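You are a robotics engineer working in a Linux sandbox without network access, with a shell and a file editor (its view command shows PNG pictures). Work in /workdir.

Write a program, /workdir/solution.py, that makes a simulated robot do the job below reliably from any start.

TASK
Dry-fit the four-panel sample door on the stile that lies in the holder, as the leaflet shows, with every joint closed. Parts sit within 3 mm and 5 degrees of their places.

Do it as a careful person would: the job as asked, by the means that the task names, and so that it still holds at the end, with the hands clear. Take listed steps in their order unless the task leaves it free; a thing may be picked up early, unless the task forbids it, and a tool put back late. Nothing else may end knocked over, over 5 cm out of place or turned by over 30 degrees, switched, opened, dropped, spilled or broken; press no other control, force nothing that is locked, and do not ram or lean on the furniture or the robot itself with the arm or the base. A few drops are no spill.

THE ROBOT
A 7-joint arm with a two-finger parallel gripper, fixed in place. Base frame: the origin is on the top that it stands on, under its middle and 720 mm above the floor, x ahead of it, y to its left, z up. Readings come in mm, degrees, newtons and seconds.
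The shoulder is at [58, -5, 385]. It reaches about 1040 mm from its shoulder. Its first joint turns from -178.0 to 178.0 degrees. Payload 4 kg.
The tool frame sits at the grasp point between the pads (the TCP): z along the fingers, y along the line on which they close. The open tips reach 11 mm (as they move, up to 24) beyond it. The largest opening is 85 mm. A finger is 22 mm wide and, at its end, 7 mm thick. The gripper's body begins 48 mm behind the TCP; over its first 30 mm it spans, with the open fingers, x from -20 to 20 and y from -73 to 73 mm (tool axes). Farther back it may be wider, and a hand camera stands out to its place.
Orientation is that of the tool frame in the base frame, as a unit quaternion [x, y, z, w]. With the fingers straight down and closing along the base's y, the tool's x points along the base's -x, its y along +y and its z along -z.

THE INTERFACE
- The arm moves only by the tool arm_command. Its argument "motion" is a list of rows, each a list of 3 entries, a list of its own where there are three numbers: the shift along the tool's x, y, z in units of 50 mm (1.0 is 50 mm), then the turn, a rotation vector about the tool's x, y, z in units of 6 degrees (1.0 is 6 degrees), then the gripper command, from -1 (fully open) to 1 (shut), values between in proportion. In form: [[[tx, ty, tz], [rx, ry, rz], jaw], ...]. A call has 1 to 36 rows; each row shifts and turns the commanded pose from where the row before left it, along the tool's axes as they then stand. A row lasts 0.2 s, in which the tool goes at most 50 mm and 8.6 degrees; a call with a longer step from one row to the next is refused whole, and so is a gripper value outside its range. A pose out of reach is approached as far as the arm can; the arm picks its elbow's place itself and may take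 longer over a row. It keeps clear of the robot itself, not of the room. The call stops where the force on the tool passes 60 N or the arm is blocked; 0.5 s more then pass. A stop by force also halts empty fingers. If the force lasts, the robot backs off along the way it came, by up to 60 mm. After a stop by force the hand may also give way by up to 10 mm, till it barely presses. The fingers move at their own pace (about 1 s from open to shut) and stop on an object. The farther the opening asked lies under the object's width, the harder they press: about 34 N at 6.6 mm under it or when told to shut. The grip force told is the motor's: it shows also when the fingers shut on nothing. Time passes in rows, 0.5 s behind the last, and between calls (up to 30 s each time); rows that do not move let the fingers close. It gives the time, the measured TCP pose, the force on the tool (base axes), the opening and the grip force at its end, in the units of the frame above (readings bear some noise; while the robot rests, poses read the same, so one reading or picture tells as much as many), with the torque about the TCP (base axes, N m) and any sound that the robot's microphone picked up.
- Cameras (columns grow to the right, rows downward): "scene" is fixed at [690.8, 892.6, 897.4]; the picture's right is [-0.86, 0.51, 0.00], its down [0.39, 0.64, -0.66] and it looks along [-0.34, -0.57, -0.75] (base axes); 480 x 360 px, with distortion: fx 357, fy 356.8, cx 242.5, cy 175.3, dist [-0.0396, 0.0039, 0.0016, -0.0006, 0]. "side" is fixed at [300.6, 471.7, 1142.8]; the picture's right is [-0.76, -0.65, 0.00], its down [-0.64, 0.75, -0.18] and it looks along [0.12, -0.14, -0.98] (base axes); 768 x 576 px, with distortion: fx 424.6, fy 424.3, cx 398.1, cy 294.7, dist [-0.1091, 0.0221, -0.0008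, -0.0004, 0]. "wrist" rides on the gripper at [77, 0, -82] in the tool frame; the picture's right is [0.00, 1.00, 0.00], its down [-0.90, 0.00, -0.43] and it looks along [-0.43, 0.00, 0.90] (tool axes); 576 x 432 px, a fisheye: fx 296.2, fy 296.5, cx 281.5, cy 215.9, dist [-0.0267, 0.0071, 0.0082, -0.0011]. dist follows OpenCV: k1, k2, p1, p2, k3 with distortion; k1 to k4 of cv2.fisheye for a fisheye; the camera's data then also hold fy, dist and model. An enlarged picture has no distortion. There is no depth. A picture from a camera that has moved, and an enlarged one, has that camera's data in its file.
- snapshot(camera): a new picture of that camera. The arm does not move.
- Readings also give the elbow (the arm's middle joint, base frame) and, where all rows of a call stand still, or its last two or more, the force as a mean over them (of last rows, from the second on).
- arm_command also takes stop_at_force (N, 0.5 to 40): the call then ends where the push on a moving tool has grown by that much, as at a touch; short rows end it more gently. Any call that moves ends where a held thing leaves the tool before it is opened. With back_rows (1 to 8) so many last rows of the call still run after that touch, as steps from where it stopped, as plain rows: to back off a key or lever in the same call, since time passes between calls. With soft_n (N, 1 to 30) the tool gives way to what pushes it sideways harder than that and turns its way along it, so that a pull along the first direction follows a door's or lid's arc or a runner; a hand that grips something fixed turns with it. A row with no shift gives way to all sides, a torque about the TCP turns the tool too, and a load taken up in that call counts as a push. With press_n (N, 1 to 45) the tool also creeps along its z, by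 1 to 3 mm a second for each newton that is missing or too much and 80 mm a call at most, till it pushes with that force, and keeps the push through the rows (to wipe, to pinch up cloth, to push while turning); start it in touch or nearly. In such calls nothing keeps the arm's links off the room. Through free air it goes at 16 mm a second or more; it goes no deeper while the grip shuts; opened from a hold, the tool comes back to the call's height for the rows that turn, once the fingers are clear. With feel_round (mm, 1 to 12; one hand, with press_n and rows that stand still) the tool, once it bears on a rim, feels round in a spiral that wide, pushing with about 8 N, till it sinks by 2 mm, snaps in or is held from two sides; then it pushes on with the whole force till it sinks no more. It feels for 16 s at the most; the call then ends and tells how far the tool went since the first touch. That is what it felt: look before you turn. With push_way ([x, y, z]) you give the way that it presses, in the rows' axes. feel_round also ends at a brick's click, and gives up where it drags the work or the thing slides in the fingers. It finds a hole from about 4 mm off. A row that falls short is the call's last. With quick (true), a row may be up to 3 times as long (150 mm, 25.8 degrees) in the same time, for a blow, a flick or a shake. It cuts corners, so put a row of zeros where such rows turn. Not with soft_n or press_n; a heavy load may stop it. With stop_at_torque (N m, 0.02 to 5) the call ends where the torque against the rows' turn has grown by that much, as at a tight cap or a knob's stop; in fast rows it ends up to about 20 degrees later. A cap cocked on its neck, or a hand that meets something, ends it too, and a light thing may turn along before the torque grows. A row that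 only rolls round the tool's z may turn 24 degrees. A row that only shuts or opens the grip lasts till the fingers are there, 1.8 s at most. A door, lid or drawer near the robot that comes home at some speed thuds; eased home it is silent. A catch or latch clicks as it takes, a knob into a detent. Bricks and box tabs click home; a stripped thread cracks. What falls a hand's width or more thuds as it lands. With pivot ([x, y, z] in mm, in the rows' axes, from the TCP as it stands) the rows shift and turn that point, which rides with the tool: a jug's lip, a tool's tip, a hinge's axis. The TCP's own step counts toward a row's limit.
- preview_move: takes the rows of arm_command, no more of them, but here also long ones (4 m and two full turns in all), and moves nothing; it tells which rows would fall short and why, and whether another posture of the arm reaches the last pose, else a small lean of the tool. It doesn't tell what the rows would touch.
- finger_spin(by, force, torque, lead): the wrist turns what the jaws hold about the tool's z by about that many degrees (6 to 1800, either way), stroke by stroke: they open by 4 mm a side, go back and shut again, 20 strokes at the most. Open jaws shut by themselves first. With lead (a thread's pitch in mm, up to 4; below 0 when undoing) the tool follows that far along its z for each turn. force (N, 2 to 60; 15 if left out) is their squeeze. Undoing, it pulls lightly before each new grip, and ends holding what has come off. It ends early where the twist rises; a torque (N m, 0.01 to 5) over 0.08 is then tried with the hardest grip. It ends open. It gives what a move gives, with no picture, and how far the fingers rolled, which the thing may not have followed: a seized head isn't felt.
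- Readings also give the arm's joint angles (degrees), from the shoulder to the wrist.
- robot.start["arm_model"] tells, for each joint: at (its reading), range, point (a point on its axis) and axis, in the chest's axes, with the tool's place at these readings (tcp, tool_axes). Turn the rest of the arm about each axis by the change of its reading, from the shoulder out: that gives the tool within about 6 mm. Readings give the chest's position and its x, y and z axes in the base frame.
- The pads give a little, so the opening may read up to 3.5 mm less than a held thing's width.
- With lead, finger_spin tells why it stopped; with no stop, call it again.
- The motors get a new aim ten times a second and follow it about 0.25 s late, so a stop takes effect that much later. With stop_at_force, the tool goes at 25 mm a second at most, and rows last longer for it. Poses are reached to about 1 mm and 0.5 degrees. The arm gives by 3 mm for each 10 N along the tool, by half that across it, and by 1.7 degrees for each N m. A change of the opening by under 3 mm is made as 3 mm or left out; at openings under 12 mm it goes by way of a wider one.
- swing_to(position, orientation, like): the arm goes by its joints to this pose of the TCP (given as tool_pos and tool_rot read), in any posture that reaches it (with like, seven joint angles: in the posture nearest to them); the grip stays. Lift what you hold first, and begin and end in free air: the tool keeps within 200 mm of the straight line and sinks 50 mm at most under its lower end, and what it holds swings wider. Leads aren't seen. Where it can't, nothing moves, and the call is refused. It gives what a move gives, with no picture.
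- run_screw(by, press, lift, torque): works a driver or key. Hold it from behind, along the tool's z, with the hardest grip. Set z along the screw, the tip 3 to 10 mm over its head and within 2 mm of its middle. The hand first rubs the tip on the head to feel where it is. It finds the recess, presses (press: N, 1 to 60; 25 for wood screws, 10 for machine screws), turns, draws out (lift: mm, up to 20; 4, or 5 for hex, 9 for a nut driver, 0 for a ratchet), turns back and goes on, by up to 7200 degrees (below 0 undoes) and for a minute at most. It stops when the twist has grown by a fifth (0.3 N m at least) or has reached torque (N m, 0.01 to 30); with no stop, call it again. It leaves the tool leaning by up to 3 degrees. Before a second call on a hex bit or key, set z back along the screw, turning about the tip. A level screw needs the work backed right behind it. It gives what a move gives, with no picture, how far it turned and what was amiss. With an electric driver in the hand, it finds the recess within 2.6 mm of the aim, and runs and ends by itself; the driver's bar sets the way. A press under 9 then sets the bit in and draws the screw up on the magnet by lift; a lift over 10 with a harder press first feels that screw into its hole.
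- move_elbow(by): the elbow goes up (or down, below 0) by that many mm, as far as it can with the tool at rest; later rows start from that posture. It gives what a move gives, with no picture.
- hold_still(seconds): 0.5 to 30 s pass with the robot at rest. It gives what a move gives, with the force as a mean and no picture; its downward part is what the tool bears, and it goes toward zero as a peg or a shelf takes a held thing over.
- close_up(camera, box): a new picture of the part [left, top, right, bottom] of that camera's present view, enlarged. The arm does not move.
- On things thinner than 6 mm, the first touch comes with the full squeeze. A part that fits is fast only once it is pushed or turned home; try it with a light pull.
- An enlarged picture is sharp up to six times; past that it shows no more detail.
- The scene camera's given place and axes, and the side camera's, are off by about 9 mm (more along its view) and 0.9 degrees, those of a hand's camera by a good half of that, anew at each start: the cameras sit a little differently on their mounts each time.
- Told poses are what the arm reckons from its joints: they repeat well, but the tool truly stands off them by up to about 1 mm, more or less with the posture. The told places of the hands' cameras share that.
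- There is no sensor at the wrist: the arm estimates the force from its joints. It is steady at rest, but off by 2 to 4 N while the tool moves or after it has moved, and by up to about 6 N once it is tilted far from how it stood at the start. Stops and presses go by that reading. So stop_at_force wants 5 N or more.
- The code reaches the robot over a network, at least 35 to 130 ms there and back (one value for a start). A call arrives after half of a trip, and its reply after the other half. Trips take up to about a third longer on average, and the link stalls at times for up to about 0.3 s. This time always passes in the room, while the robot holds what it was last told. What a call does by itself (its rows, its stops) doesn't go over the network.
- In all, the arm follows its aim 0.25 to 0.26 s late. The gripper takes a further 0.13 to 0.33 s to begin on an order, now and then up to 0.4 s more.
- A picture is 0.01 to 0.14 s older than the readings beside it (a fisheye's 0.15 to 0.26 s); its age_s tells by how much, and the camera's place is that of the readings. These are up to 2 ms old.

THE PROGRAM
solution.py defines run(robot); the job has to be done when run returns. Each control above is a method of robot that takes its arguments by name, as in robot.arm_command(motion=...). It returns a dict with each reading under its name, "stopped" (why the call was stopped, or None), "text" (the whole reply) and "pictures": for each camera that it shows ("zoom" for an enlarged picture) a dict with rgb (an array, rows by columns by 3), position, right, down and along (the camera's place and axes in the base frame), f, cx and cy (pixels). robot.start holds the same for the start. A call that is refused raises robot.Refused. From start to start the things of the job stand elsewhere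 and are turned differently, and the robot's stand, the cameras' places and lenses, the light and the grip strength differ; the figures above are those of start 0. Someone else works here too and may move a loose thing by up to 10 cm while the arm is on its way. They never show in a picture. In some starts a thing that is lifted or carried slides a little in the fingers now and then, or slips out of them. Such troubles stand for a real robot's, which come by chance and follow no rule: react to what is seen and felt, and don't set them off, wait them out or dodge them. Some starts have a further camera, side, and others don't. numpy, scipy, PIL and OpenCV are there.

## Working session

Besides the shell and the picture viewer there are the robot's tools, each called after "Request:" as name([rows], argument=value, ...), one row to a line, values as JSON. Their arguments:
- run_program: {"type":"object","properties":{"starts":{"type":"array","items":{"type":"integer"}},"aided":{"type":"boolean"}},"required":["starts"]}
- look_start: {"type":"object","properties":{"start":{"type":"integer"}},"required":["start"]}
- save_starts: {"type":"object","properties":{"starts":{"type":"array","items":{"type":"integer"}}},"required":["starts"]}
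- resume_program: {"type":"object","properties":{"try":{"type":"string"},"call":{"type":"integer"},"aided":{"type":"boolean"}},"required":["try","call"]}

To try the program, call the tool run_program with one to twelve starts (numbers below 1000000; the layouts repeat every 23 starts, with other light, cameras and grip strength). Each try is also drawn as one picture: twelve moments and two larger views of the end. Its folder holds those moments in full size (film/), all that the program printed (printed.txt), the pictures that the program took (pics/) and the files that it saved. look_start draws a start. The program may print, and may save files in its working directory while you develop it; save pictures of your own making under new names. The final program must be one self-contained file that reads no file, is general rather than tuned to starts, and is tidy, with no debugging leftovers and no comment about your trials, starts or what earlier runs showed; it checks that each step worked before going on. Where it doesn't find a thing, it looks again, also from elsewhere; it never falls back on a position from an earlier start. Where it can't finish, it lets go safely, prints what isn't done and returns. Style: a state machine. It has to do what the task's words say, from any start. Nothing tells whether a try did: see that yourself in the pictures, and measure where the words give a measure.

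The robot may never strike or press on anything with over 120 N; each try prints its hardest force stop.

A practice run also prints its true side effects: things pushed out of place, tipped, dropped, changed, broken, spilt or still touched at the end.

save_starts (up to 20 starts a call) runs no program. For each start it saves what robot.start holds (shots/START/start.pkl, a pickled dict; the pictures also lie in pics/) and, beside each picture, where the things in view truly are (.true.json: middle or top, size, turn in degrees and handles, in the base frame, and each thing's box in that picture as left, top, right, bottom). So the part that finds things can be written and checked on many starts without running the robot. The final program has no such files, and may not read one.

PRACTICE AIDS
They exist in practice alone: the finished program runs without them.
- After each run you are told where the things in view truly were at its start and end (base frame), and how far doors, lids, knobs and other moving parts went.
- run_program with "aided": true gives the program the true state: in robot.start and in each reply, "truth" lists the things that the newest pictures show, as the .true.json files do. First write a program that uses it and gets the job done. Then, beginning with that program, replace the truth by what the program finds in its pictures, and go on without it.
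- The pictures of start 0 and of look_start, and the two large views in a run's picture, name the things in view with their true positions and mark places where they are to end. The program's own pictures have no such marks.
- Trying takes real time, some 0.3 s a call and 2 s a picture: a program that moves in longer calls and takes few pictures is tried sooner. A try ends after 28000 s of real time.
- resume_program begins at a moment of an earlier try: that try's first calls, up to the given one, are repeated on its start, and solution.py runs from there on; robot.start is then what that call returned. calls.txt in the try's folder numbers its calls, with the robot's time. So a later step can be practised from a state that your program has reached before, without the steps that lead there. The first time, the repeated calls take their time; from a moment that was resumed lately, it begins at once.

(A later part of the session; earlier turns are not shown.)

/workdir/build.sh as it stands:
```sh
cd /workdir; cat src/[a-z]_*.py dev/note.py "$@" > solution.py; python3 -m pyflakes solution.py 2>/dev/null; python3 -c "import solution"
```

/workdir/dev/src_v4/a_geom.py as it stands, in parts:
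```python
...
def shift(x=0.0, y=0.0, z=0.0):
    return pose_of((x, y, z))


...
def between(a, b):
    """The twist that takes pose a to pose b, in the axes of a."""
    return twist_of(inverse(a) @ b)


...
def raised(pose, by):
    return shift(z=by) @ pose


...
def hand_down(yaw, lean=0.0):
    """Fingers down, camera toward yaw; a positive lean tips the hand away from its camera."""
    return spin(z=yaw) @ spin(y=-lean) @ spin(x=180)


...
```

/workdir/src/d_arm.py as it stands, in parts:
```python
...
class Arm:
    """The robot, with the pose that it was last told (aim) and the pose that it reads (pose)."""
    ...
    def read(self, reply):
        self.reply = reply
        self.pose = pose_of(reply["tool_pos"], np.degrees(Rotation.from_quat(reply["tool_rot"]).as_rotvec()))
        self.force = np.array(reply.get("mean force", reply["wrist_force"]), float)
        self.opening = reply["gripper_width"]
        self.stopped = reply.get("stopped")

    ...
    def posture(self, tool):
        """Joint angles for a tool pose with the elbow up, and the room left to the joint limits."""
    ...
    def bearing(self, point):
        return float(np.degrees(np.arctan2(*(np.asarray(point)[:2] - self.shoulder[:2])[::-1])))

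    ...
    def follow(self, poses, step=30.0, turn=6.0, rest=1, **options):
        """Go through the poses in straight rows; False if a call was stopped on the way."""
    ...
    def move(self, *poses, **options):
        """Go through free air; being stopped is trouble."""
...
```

```bash
cd /workdir && cat > dev/x_sing.py <<'E'

def run(robot):
    arm=Arm(robot)
    P=np.array([280,620,200.]); b=arm.bearing(P)
    def go(t,**k):
        ok=arm.follow([t],step=20,turn=5,rest=2)
        return ok
    for cam in (0,180):
      for d in (0,5,12,25):
        base=shift(*P)@hand_down(b+d+cam-(20 if False else 0))
        j=arm.posture(base)[0]
        if abs(j[6])>170: j[6]=170*np.sign(j[6])
        arm.move(raised(arm.aim,max(0,330-arm.aim[2,3])))
        up=raised(base,130)
        try: arm.read(robot.swing_to(position=up[:3,3].tolist(),like=j.tolist(),orientation=Rotation.from_matrix(up[:3,:3]).as_quat().tolist()))
        except robot.Refused as e: print('refused',e); continue
        arm.aim=arm.pose; go(base)
        print('cam',cam,'d',d,arm.reply['joint angles'])
        s=1 if cam==0 else -1
        for lean in (20,35,48,62,35,0):
            t=shift(*P)@hand_down(b+d+cam,s*lean); t0=arm.reply['t']
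            ok=go(t); print('   ',lean,ok,arm.reply['joint angles'],arm.posture(t)[0].round(),between(t,arm.pose).round(1),'%.1f'%(arm.reply['t']-t0),arm.stopped)
            if not ok: break
E
sh build.sh dev/x_sing.py
```

```text
(no output)
```

Request:
run_program(starts=[1], aided=true)

```text
start 1: the program ran to its end; ended at 142 s after 72 calls; force stops 0; side effects: none; picture: runs/026_start1/film.png
truly, at the start (base frame, mm): door stile middle [369.0, 289.0, 20.0], turned 91.0 degrees; wide door rail middle [181.0, -120.0, 104.0], turned 118.0 degrees; lock rail middle [357.0, -25.0, 104.0], turned 118.0 degrees; narrow door rail middle [269.0, -72.0, 104.0], turned 118.0 degrees; short raised panel middle [363.0, 677.0, 47.0], turned 113.0 degrees; short raised panel middle [253.0, 629.0, 47.0], turned 113.0 degrees; short muntin middle [423.0, 445.0, 15.0], turned 96.0 degrees; long raised panel middle [308.0, 653.0, 47.0], turned 113.0 degrees; long raised panel middle [198.0, 606.0, 47.0], turned 113.0 degrees; long muntin middle [431.0, 228.0, 15.0], turned 89.0 degrees; door stile middle [265.0, 270.0, 32.0], turned 90.0 degrees; leaflet middle [-27.0, 541.0, 133.0], turned 93.0 degrees; panel stand middle [280.0, 641.0, 10.0], turned 113.0 degrees
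truly, at the end (base frame, mm): door stile middle [369.0, 289.0, 20.0], turned 91.0 degrees; wide door rail middle [181.0, -120.0, 104.0], turned 118.0 degrees; lock rail middle [357.0, -25.0, 104.0], turned 118.0 degrees; narrow door rail middle [269.0, -72.0, 104.0], turned 118.0 degrees; short raised panel middle [363.0, 677.0, 47.0], turned 113.0 degrees; short raised panel middle [253.0, 629.0, 47.0], turned 113.0 degrees; short muntin middle [423.0, 445.0, 15.0], turned 96.0 degrees; long raised panel middle [308.0, 653.0, 47.0], turned 113.0 degrees; long raised panel middle [198.0, 606.0, 47.0], turned 113.0 degrees; long muntin middle [431.0, 228.0, 15.0], turned 89.0 degrees; door stile middle [265.0, 270.0, 32.0], turned 90.0 degrees; panel stand middle [280.0, 641.0, 10.0], turned 113.0 degrees; leaflet middle [-27.0, 541.0, 133.0], turned 93.0 degrees
 98.4, -28.5, 5.2, -145.1] [  69.   42.    0.   99.  -41.    6. -133.] [-0.8 -0.3  0.2  0.2 -0.  -0.1] 1.5 None
    48 True [50.4, 47.3, -25.7, 109.2, -19.8, -22.7, -143.2] [  68.   44.    0.  110. -165.   22.   -9.] [-0.3 -0.   0.6  0.2  0.2  0.1] 1.6 None
    62 True [44.0, 56.9, -32.7, 117.1, -3.4, -49.1, -148.2] [  67.   50.    0.  118. -170.   51.   -2.] [-0.3 -0.4  0.9 -0.1 -0.  -0.3] 1.5 None
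    35 True [66.5, 42.4, -2.7, 98.4, -32.5, 5.3, -140.7] [  69.   42.    0.   99.  -41.    6. -133.] [-0.7 -0.3  0.5 -0.3 -0.1 -0.1] 2.2 None
    0 True [79.0, 59.3, 23.7, 49.9, -20.9, 74.0, -164.7] [  70.   58.    0.   49.   -0.   72. -175.] [-0.4  0.   0.5  0.2 -0.  -0.2] 2.3 None
cam 180 d 12 [77.6, 59.0, 19.7, 49.8, -17.4, 73.4, -159.7]
    20 True [75.4, 46.2, 13.1, 80.8, -24.7, 36.5, -147.6] [  68.   46.    0.   81.   -9.   34. -159.] [-0.5  0.2  0.7 -0.1 -0.  -0. ] 1.8 None
    35 True [61.0, 43.0, -7.8, 97.2, -34.0, 7.8, -130.3] [  66.   43.    0.   98.  -58.   11. -109.] [-0.4  0.2  0.6  0.   0.2  0. ] 1.5 None
    48 True [39.2, 51.9, -38.4, 107.8, -23.8, -20.2, -124.9] [  64.   44.    0.  109. -144.   24.  -21.] [-0.2 -0.4  0.6  0.2 -0.   0.1] 1.5 None
    62 True [29.6, 65.3, -49.8, 115.3, -4.0, -42.0, -127.2] [  62.   51.    0.  117. -157.   50.   -6.] [-0.1 -0.2  0.3  0.2  0.2 -0. ] 1.6 None
    35 True [61.3, 43.0, -7.0, 97.3, -40.8, 8.2, -123.9] [  66.   43.    0.   98.  -58.   11. -109.] [-0.6 -0.4  0.8 -0.3 -0.1  0.2] 2.2 None
    0 True [78.7, 59.5, 23.4, 49.5, -20.8, 74.5, -158.0] [  70.   58.    0.   49.   -0.   72. -168.] [-0.4 -0.2  0.5 -0.2  0.2  0. ] 2.3 None
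cam 180 d 25 [76.8, 58.5, 17.4, 50.5, -15.4, 72.5, -147.8]
    20 True [70.3, 46.8, 8.1, 78.8, -24.9, 39.4, -133.0] [  66.   47.    0.   78.  -16.   38. -139.] [0.1 0.4 0.6 0.2 0.  0.1] 1.7 None
    35 True [52.6, 45.4, -14.8, 94.0, -37.2, 14.8, -111.0] [ 62.  44.   0.  94. -59.  22. -95.] [ 0.7  0.1  1.1  0.1 -0.3  0.1] 1.6 None
    48 True [29.3, 57.5, -47.5, 102.9, -33.5, -8.2, -96.6] [  58.   46.    0.  104. -111.   29.  -39.] [0.6 0.3 0.6 0.1 0.2 0.3] 1.5 None
    62 True [16.3, 78.0, -65.9, 109.1, -13.6, -23.6, -92.9] [  55.   52.    0.  111. -131.   49.  -15.] [ 0.7 -0.   0.7  0.1 -0.1  0.1] 1.6 None
    35 True [52.9, 45.3, -14.1, 94.0, -38.6, 15.2, -110.0] [ 62.  44.   0.  94. -59.  22. -95.] [ 0.5 -0.1  0.6  0.1 -0.3  0.2] 2.1 None
    0 True [77.6, 58.5, 19.7, 50.8, -17.6, 72.6, -146.3] [  70.   58.    0.   49.   -0.   72. -155.] [ 0.1  0.4  1.   0.1 -0.4  0. ] 2.3 None
```

```bash
cd /workdir && sh build.sh && wc -l src/*.py && cat src/a_geom.py src/d_arm.py
```

```text
   322 src/a_geom.py
   244 src/b_vision.py
   255 src/c_survey.py
   188 src/d_arm.py
   294 src/e_bench.py
   118 src/f_plan.py
    76 src/g_steer.py
   543 src/h_job.py
  2040 total
import collections
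import dataclasses
import enum
import functools
import itertools

import cv2
import numpy as np
from scipy.ndimage import gaussian_filter
from scipy.optimize import least_squares, linear_sum_assignment
from scipy.spatial import ConvexHull, cKDTree
from scipy.spatial.transform import Rotation


# ----------------------------------------------------------------------------
# Rigid poses: 4 x 4 matrices, in millimetres and degrees
# ----------------------------------------------------------------------------

def pose_of(position=(0, 0, 0), turn=(0, 0, 0)):
    """The pose with this position and rotation vector."""
    pose = np.eye(4)
    pose[:3, :3] = Rotation.from_rotvec(np.radians(turn)).as_matrix()
    pose[:3, 3] = position
    return pose


def shift(x=0.0, y=0.0, z=0.0):
    return pose_of((x, y, z))


def spin(x=0.0, y=0.0, z=0.0):
    return pose_of(turn=(x, y, z))


def twist_of(pose):
    """Position and rotation vector of a pose, as six numbers."""
    return np.r_[pose[:3, 3], np.degrees(Rotation.from_matrix(pose[:3, :3]).as_rotvec())]


def from_twist(twist):
    return pose_of(twist[:3], twist[3:])


def inverse(pose):
    return np.linalg.inv(pose)


def between(a, b):
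    """The twist that takes pose a to pose b, in the axes of a."""
    return twist_of(inverse(a) @ b)


def apply(pose, points):
    return np.asarray(points, float) @ pose[:3, :3].T + pose[:3, 3]


def yaw_of(pose):
    return np.degrees(np.arctan2(pose[1, 0], pose[0, 0]))


def wrap(angle):
    return (angle + 180.0) % 360.0 - 180.0


def norm(vectors):
    return np.linalg.norm(vectors, axis=-1)


def raised(pose, by):
    return shift(z=by) @ pose


def at_height(pose, z):
    return raised(pose, z - pose[2, 3])


def tilt_of(tool):
    """How far the fingers are from pointing straight down."""
    return np.degrees(np.arccos(np.clip(-tool[2, 2], -1, 1)))


def withdrawn(tool, by):
    """The tool moved back as nearly upward as keeps the fingers in their planes."""
    way = np.array([0, 0, 1]) - tool[2, 1] * tool[:3, 1]
    return shift(*(by * way / norm(way))) @ tool


def hand_down(yaw, lean=0.0):
    """Fingers down, camera toward yaw; a positive lean tips the hand away from its camera."""
    return spin(z=yaw) @ spin(y=-lean) @ spin(x=180)


# ----------------------------------------------------------------------------
# Shapes: unions of convex solids. Every part has x along the door, y through
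# it and z up, about its own middle.
# ----------------------------------------------------------------------------

class Shape:
    """Convex solids, each given by its corners, with sample points along the outer edges."""

    def __init__(self, solids, spacing=2.0):
        self.solids, planes = solids, []
        for corners in solids:
            faces = ConvexHull(corners).equations
            planes.append(faces[np.unique(faces.round(4) + 0.0, axis=0, return_index=True)[1]])
        self.planes = np.vstack(planes)
        self.starts = np.cumsum([0] + [len(p) for p in planes[:-1]])
        self.low, self.high = np.vstack(solids).min(0), np.vstack(solids).max(0)
        edges = []
        for corners, faces in zip(solids, planes):
            on = np.abs(corners @ faces[:, :3].T + faces[:, 3]) < 1e-3
            for i, j in itertools.combinations(range(len(corners)), 2):
                if (on[i] & on[j]).sum() == 2:
                    edges.append(self.edge(corners[i], corners[j], faces[on[i] & on[j], :3], spacing))
        self.points, self.tangents, self.faces = map(np.concatenate, zip(*edges))
        self.lines = np.repeat(np.arange(len(edges)), [len(e[0]) for e in edges])

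    def edge(self, a, b, faces, spacing):
        """Points, tangents and face normals where this edge is not buried in another solid."""
        count = round(norm(b - a) / spacing - 0.4)
        points = a + (b - a) * (np.arange(count)[:, None] + 0.5) / max(count, 1)
        for mix in ((1, -0.2), (-0.2, 1)):
            points = points[~self.holds(points + 0.05 * np.dot(mix, faces))]
        count = len(points)
        return points, np.tile((b - a) / norm(b - a), (count, 1)), np.tile(faces, (count, 1, 1))

    def distance(self, points):
        """About how far outside the solid each point lies; below zero inside."""
        heights = points @ self.planes[:, :3].T + self.planes[:, 3]
        return np.maximum.reduceat(heights, self.starts, axis=1).min(1)

    def holds(self, points):
        return self.distance(points) < 0

    def hides(self, eye, points, margin):
        """Which points this solid hides from the eye (both in its own frame)."""
        heights = points @ self.planes[:, :3].T + self.planes[:, 3] - margin
        rates = (eye - points) @ self.planes[:, :3].T
        rates[np.abs(rates) < 1e-9] = 1e-9
        crossing = -heights / rates
        enters = np.maximum.reduceat(np.where(rates < 0, crossing, 0), self.starts, axis=1)
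        leaves = np.minimum.reduceat(np.where(rates > 0, crossing, 1), self.starts, axis=1)
        return (leaves > enters).any(1)

    def above(self, z):
        """Keep only the edges above this height."""
        keep = self.points[:, 2] > z
        self.points, self.tangents = self.points[keep], self.tangents[keep]
        self.faces, self.lines = self.faces[keep], self.lines[keep]
        return self

    def corners(self):
        return box(*np.column_stack([self.low, self.high]).ravel())

    def nearby(self, points, within):
        """Those of the points that lie near its box."""
        return points[((points > self.low - within) & (points < self.high + within)).all(1)]

    def body(self, count):
        """Points strewn evenly through it."""
        points = np.random.default_rng(0).uniform(self.low, self.high, (8 * count, 3))
        return points[self.holds(points)][:count]


def assembly(things, spacing=2.0):
    """One shape made of some (shape, pose) things."""
    return Shape([apply(pose, solid) for shape, pose in things for solid in shape.solids], spacing)


def clearance(shape, pose, things, most=10.0):
    """About how far a shape stays from the nearest of some (shape, pose) things."""
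    for other, place in things:
        relative = inverse(place) @ pose
        for solid, points in ((other, apply(relative, shape.points)),
                              (shape, apply(inverse(relative), other.points[::2]))):
            most = solid.distance(solid.nearby(points, most)).min(initial=most)
        if most < 0:
            break
    return most


class Relief:
    """How high things stand over each place of the bench, with a margin round them."""

    CELL, HALF, MARGIN = 5.0, 1500.0, 15.0

    def __init__(self, things):
        heights = np.zeros((round(2 * self.HALF / self.CELL),) * 2, np.float32)
        solids = [apply(pose, solid) for shape, pose in things for solid in shape.solids]
        for solid in sorted(solids, key=lambda corners: corners[:, 2].max()):
            cv2.fillConvexPoly(heights, cv2.convexHull(self.cells(solid)), solid[:, 2].max())
        self.heights = cv2.dilate(heights, np.ones((9, 9))) + self.MARGIN

    def cells(self, points):
        return np.rint((points[:, :2] + self.HALF) / self.CELL).astype(np.int32)

    def lift(self, points, floor=0.0):
        """By how much the points have to rise to pass over everything and over the floor."""
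        columns, rows = self.cells(points).T
        return max(0.0, (np.maximum(self.heights[rows, columns], floor) - points[:, 2]).max())


def box(x0, x1, y0, y1, z0, z1):
    return np.array(list(itertools.product((x0, x1), (y0, y1), (z0, z1))), float)


def slab(length, width, z0, z1, x=0.0, y=0.0):
    return box(x - length / 2, x + length / 2, y - width / 2, y + width / 2, z0, z1)


def tenon(length, height, x=0.0):
    """A tongue with chamfered upper and lower ends."""
    half, cut = height / 2, 2 * CHAMFER
    return np.vstack([slab(length, TONGUE, LEAD_IN - half, half - LEAD_IN, x),
                      slab(length - cut, TONGUE - cut, -half, half, x)])


THICK = 26.0            # of stiles, rails and muntins
GROOVE = 7.6            # width of the grooves
GROOVE_DEPTH = 8.0
TONGUE = 7.0            # thickness of tenons and panel rims
CHAMFER = 1.25          # width of the chamfers on tenons and rims
LEAD_IN = 2.1           # length of a tenon's chamfer
TENON = 24.3            # length of a rail's tenons
RAIL = 140.0            # a rail from shoulder to shoulder
STILE_LENGTH = 424.0
STILE_HEIGHT = 40.0
STILE_TOP = 52.0        # top of the stile in the holder
RAIL_WIDTH = {"wide": 60.0, "lock": 50.0, "narrow": 40.0}
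RAIL_PLACE = {"wide": -170.0, "lock": -15.0, "narrow": 180.0}
BAY_WIDTH = {"short": 100.0, "long": 150.0}
BAY_PLACE = {"short": -90.0, "long": 85.0}
PANEL_HEIGHT = 70.5
MUNTIN_HEIGHT = 30.0
BLOCK_SLOTS = (-100, 0, 100)
STAND_SLOTS = (-90, -30, 30, 90)
SLOT_FLOOR, SLOT_TOP = 12.0, 20.0
HAND_CAMERA = (77.0, 0.0, -82.0)


def cheeks(length, height):
    return [slab(length, (THICK - GROOVE) / 2, -height / 2, height / 2, y=side * (THICK + GROOVE) / 4)
            for side in (-1, 1)]


def stile_shape():
    ends = [-STILE_LENGTH / 2, STILE_LENGTH / 2]
    ends[1:1] = [x + side * (RAIL_WIDTH[name] / 2 - 8.8)
                 for name, x in RAIL_PLACE.items() for side in (-1, 1)]
    tops = (20, -6, 12, -6, 12, -6, 20)
    core = [box(a, b, -GROOVE / 2, GROOVE / 2, -20, top) for a, b, top in zip(ends, ends[1:], tops)]
    return Shape(cheeks(STILE_LENGTH, STILE_HEIGHT) + core).above(6)


def top_stile_shape():
    """The stile with its groove down."""
    run = STILE_LENGTH - 42
    plugs = [slab(21, GROOVE, -20, GROOVE_DEPTH - 20, side * (run + 21) / 2) for side in (-1, 1)]
    return Shape(cheeks(STILE_LENGTH, STILE_HEIGHT) + [slab(STILE_LENGTH, GROOVE, GROOVE_DEPTH - 20, 20)] + plugs)


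def rail_shape(name):
    half = RAIL_WIDTH[name] / 2
    left = -half if name == "wide" else GROOVE_DEPTH - half
    right = half if name == "narrow" else half - GROOVE_DEPTH
    core = box(left, right, -GROOVE / 2, GROOVE / 2, -RAIL / 2, RAIL / 2)
    return Shape(cheeks(2 * half, RAIL) + [core, tenon(2 * half - 18, RAIL + 2 * TENON)])


def muntin_shape(bay):
    body, core = BAY_WIDTH[bay] - 2, MUNTIN_HEIGHT - 2 * GROOVE_DEPTH
    stubs = [tenon(7.0, core, side * (body + 7) / 2) for side in (-1, 1)]
    return Shape(cheeks(body, MUNTIN_HEIGHT) + [slab(body, GROOVE, -core / 2, core / 2)] + stubs)


def panel_shape(bay):
    def layer(inset, thickness):
        half = PANEL_HEIGHT / 2 - inset
        return slab(BAY_WIDTH[bay] + 14 - 2 * inset, thickness, -half, half)

    return Shape([np.vstack([layer(0, TONGUE - 2 * CHAMFER), layer(1.5, TONGUE)]),
                  np.vstack([layer(9.6, TONGUE), layer(21, 16)])])


def finger_reach(opening):
    """How far the finger tips reach beyond the TCP."""
    return float(np.interp(opening, (0, 26, 50, 70, 85), (24, 23.5, 20.5, 16, 11)))


@functools.cache
def hand_shape(opening, with_camera=True):
    """The gripper with its camera in the tool frame, about as it takes up room."""
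    half, tip = opening / 2, finger_reach(opening)
    knuckle = float(np.interp(opening, (0, 40, 85), (63, 67, 73)))
    solids = [slab(40, 76, -100, -48)]
    if with_camera:
        solids += [slab(76, 90, -330, -95), box(-50, -25, -18, 18, -120, -80),
                   box(66, 101, -18, 18, -110, -80), box(30, 88, -46, 46, -170, -135)]
    for side in (-1, 1):
        solids.append(slab(23, 10, tip - 40, tip, y=side * (half + 5)))
        solids.append(np.vstack([slab(38, 20, tip - 44, tip - 36, y=side * (half + 10)),
                                 slab(38, 60, -85, -62, y=side * (knuckle - 30))]))
    return Shape(solids, spacing=6.0)


STILE = stile_shape()
TOP_STILE = top_stile_shape()
RAILS = {name: rail_shape(name) for name in RAIL_WIDTH}
STANDING_RAILS = [(RAILS[name], shift(x, 0, (STILE_HEIGHT + RAIL) / 2)) for name, x in RAIL_PLACE.items()]
RAIL_TOPS = assembly(STANDING_RAILS).above(130)
FRAME = assembly(STANDING_RAILS + [(STILE, np.eye(4))]).above(6)
MUNTINS = {bay: muntin_shape(bay) for bay in BAY_WIDTH}
PANELS = {bay: panel_shape(bay) for bay in BAY_WIDTH}
HOLDER = Shape([slab(470, 100, 0, 12)]
               + [slab(22, 67, 12, 36, x=s * 224) for s in (-1, 1)]
               + [slab(89, 20, 12, 36, x=s * 145.5, y=t * 23.5) for s in (-1, 1) for t in (-1, 1)])
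BLOCK = Shape([slab(100, 270, 0, 34)])
STAND = Shape([slab(130, 220, 0, SLOT_FLOOR)]
              + [slab(130, 7, SLOT_FLOOR, SLOT_TOP, y=y + s * 8) for y in STAND_SLOTS for s in (-1, 1)])
LEAFLET = Shape([np.vstack([slab(420, 193, 0, 1), slab(420, 2, 264, 265, y=95.5)])], spacing=6.0)
ROBOT_PLATE = Shape([box(-95, 125, -122, 207, 0, 100)], spacing=6.0)
ROBOT_POSTS = Shape([slab(96, 96, 100, 440, x=60), slab(70, 70, 100, 900, -50, 165)], spacing=6.0)


# ----------------------------------------------------------------------------
# The arm: reach, moves and pictures
# ----------------------------------------------------------------------------

class Trouble(Exception):
    """A step did not work out."""


class Arm:
    """The robot, with the pose that it was last told (aim) and the pose that it reads (pose)."""

    FULL_OPENING = 85.0

    def __init__(self, robot):
        self.robot = robot
        model = robot.start["arm_model"]
        shoulder, elbow, wrist = (np.array(model["point"][i]) for i in (1, 3, 5))
        self.shoulder = np.array([*model["point"][0][:2], shoulder[2]]) + robot.start["chest position"]
        self.links = norm(np.array([elbow - shoulder, wrist - elbow, model["tcp"] - wrist]))
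        self.limits = np.array(model["range"])
        self.jaw = -1.0
        self.read(robot.start)
        self.aim = self.pose
        self.lenses = {name: View(robot.start["pictures"][name]) for name in ("wrist", "scene")}
        self.camera = inverse(self.pose) @ self.lenses["wrist"].told
        self.mounts = {"wrist": np.eye(4)}      # how each calibrated camera sits, from its told pose
        self.anchors = {}                       # shifts that make a camera agree with the place at hand

    def read(self, reply):
        self.reply = reply
        self.pose = pose_of(reply["tool_pos"], np.degrees(Rotation.from_quat(reply["tool_rot"]).as_rotvec()))
        self.force = np.array(reply.get("mean force", reply["wrist_force"]), float)
        self.opening = reply["gripper_width"]
        self.stopped = reply.get("stopped")

    # -- reach

    def wrist(self, tool):
        return tool[:3, 3] - self.links[2] * tool[:3, 2]

    def posture(self, tool):
        """Joint angles for a tool pose with the elbow up, and the room left to the joint limits."""
        upper, fore, _ = self.links
        x, y, z = self.wrist(tool) - self.shoulder
        cosine = (x * x + y * y + z * z - upper ** 2 - fore ** 2) / (2 * upper * fore)
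        elbow = np.arccos(np.clip(cosine, -1, 1))
        base = np.arctan2(y, x)
        lift = np.arctan2(np.hypot(x, y), z) - np.arctan2(fore * np.sin(elbow), upper + fore * np.cos(elbow))
        base, lift, elbow = np.degrees([base, lift, elbow])
        rest = (spin(y=-lift - elbow) @ spin(z=-base) @ tool @ spin(z=180))[:3, :3]
        roll, pitch, turn = np.degrees([np.arctan2(rest[1, 2], rest[0, 2]), np.arccos(np.clip(rest[2, 2], -1, 1)),
                                        np.arctan2(rest[2, 1], -rest[2, 0])])
        joints = np.array([base, lift, 0, elbow, -roll, pitch, -turn])
        room = np.minimum(joints - self.limits[:, 0], self.limits[:, 1] - joints)
        return joints, min(*room[[1, 5, 6]], 110 + base, 98 - base, lift + 8, elbow - 22,
                           2.5 * (self.limits[3, 1] - elbow), 110 - abs(roll), pitch - 12)

    def room(self, *tools):
        return min(self.posture(tool)[1] for tool in tools)

    def forearm(self, tool):
        """Points along the forearm, from the wrist on."""
        base, lift, _, elbow = self.posture(tool)[0][:4]
        return self.wrist(tool) - np.outer((0, 70, 140, 210), (spin(z=base) @ spin(y=lift + elbow))[:3, 2])

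    def bearing(self, point):
        return float(np.degrees(np.arctan2(*(np.asarray(point)[:2] - self.shoulder[:2])[::-1])))

    def way_to(self, goal, step, turn):
        """Poses from here to the goal, in which the hand keeps off the base and the wrist never winds up."""
        def describe(tool, roll):
            swing = np.cross((0, 0, -1), tool[:3, 2])
            swing *= tilt_of(tool) / max(norm(swing), 1e-9)
            wound = self.bearing(self.wrist(tool)) + roll
            return np.r_[tool[:3, 3], swing[:2], wound + wrap(yaw_of(spin(*-swing) @ tool) - wound)]

        def offsets(tool):
            return np.array([tool[:2, 3], self.wrist(tool)[:2]]) - self.shoulder[:2]

        start = describe(self.aim, self.reply["joint angles"][6])
        end = describe(goal, self.posture(goal)[0][6])
        nearest = np.min([norm(offsets(self.aim)), norm(offsets(goal)), (200, 260)], 0)
        most_back = min(self.posture(self.aim)[0][1], self.posture(goal)[0][1], 0) - 2
        count = int(np.ceil(max(norm((end - start)[:3]) / step, norm((end - start)[3:]) / turn, 1)))
        poses = []
        for x, y, z, *swing, yaw in np.linspace(start, end, count + 1)[1:]:
            tool = shift(x, y, z) @ spin(*swing) @ hand_down(yaw)
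            points = offsets(tool)
            outward = points[0] / norm(points[0])
            short = np.maximum(nearest ** 2 - norm(points) ** 2, 0)
            push = (np.sqrt((points @ outward) ** 2 + short) - np.abs(points @ outward)).max()
            while self.posture(shift(*(push * outward)) @ tool)[0][1] < most_back:
                push += 10
            poses.append(shift(*(push * outward)) @ tool)
        return poses

    def looking_at(self, point, yaw, lean, distance, ahead=0.0):
        """The tool pose that has the point this far from the camera, so many degrees above its axis."""
        tool = hand_down(yaw, lean)
        sight = apply(tool @ self.camera @ spin(x=ahead), (0, 0, distance))
        return shift(*(point - sight)) @ tool

    # -- moves

    def follow(self, poses, step=30.0, turn=6.0, rest=1, **options):
        """Go through the poses in straight rows; False if a call was stopped on the way."""
        rows, last = [], self.aim
        for goal in poses:
            start, twist = last, between(last, goal)
            count = int(np.ceil(max(norm(twist[:3]) / step, norm(twist[3:]) / turn, 1e-6)))
            for k in range(1, count + 1):
                pose = start @ from_twist(twist * k / count)
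                rows.append((between(last, pose), pose))
                last = pose
        rows += [(np.zeros(6), last)] * rest
        for first in range(0, len(rows), 36):
            batch = rows[first:first + 36]
            motion = [[(t[:3] / 50).tolist(), (t[3:] / 6).tolist(), self.jaw] for t, _ in batch]
            self.read(self.robot.arm_command(motion=motion, **options))
            self.aim = batch[-1][1]
            error = between(self.aim, self.pose)
            if self.stopped or norm(error[:3]) > 15 or norm(error[3:]) > 5:
                self.aim = self.pose
                return False
        return True

    def move(self, *poses, **options):
        """Go through free air; being stopped is trouble."""
        if not self.follow(poses, **options):
            raise Trouble(f"the arm stopped short: {self.stopped}")
        error = between(self.aim, self.pose)
        drift = np.r_[0.3 * error[:3] if norm(error[:3]) < 1.2 else 0.8 * error[:3],
                      error[3:] * (norm(error[3:]) > 0.8)]
        self.aim = self.aim @ from_twist(drift)

    def raise_elbow(self):
        """Bring the elbow back up where it has swung out sideways."""
        lift = self.posture(self.aim)[0][1]
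        sunk = self.shoulder[2] + self.links[0] * np.cos(np.radians(lift)) - self.reply["elbow"][2]
        if sunk > 25 and lift > 15:
            self.read(self.robot.move_elbow(by=float(sunk)))
            note("elbow", sunk, self.reply["joint angles"], self.stopped, between(self.aim, self.pose))

    def strayed(self):
        """Whether the joints are far from the usual posture."""
        joints, room = self.posture(self.aim)
        return room > 0 and (np.abs(joints - self.reply["joint angles"]) > np.repeat((60, 120), (3, 4))).any()

    def unwind(self):
        """Take the usual posture."""
        note("unwind", self.reply["joint angles"], self.posture(self.aim)[0])
        self.read(self.robot.swing_to(position=self.aim[:3, 3].tolist(), like=self.posture(self.aim)[0].tolist(),
                                      orientation=Rotation.from_matrix(self.aim[:3, :3]).as_quat().tolist()))
        note("unwound", self.reply["joint angles"], self.stopped, between(self.aim, self.pose))
        self.aim = self.pose

    def wait(self, seconds):
        self.read(self.robot.hold_still(seconds=seconds))

    def set_jaw(self, opening):
        """The opening that the fingers take during the next move."""
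        self.jaw = float(np.clip(1 - 2 * opening / self.FULL_OPENING, -1, 1))

    def grip(self, opening):
        self.set_jaw(opening)
        self.follow([], rest=4)

    # -- pictures

    def snapshot(self, camera="wrist"):
        return self.placed(View(self.robot.snapshot(camera=camera)["pictures"][camera]), camera)

    def close_up(self, points, margin=10.0, camera="wrist"):
        """An enlarged picture round some points."""
        lens = self.lenses[camera]
        if camera == "wrist":
            lens.told = self.pose @ self.camera
        frame = self.placed(lens, camera).frame(points, margin)
        return self.placed(View(self.robot.close_up(camera=camera, box=frame)["pictures"]["zoom"]), camera)

    def placed(self, view, camera):
        """The view with its camera's true pose, and with the hand in its way."""
        view.pose = self.anchors.get(camera, np.eye(4)) @ view.told @ self.mounts.get(camera, np.eye(4))
        view.hand = self.pose
        view.blockers = [(hand_shape(round(self.opening), with_camera=camera != "wrist"), self.pose, 1.0)]
        return view
```

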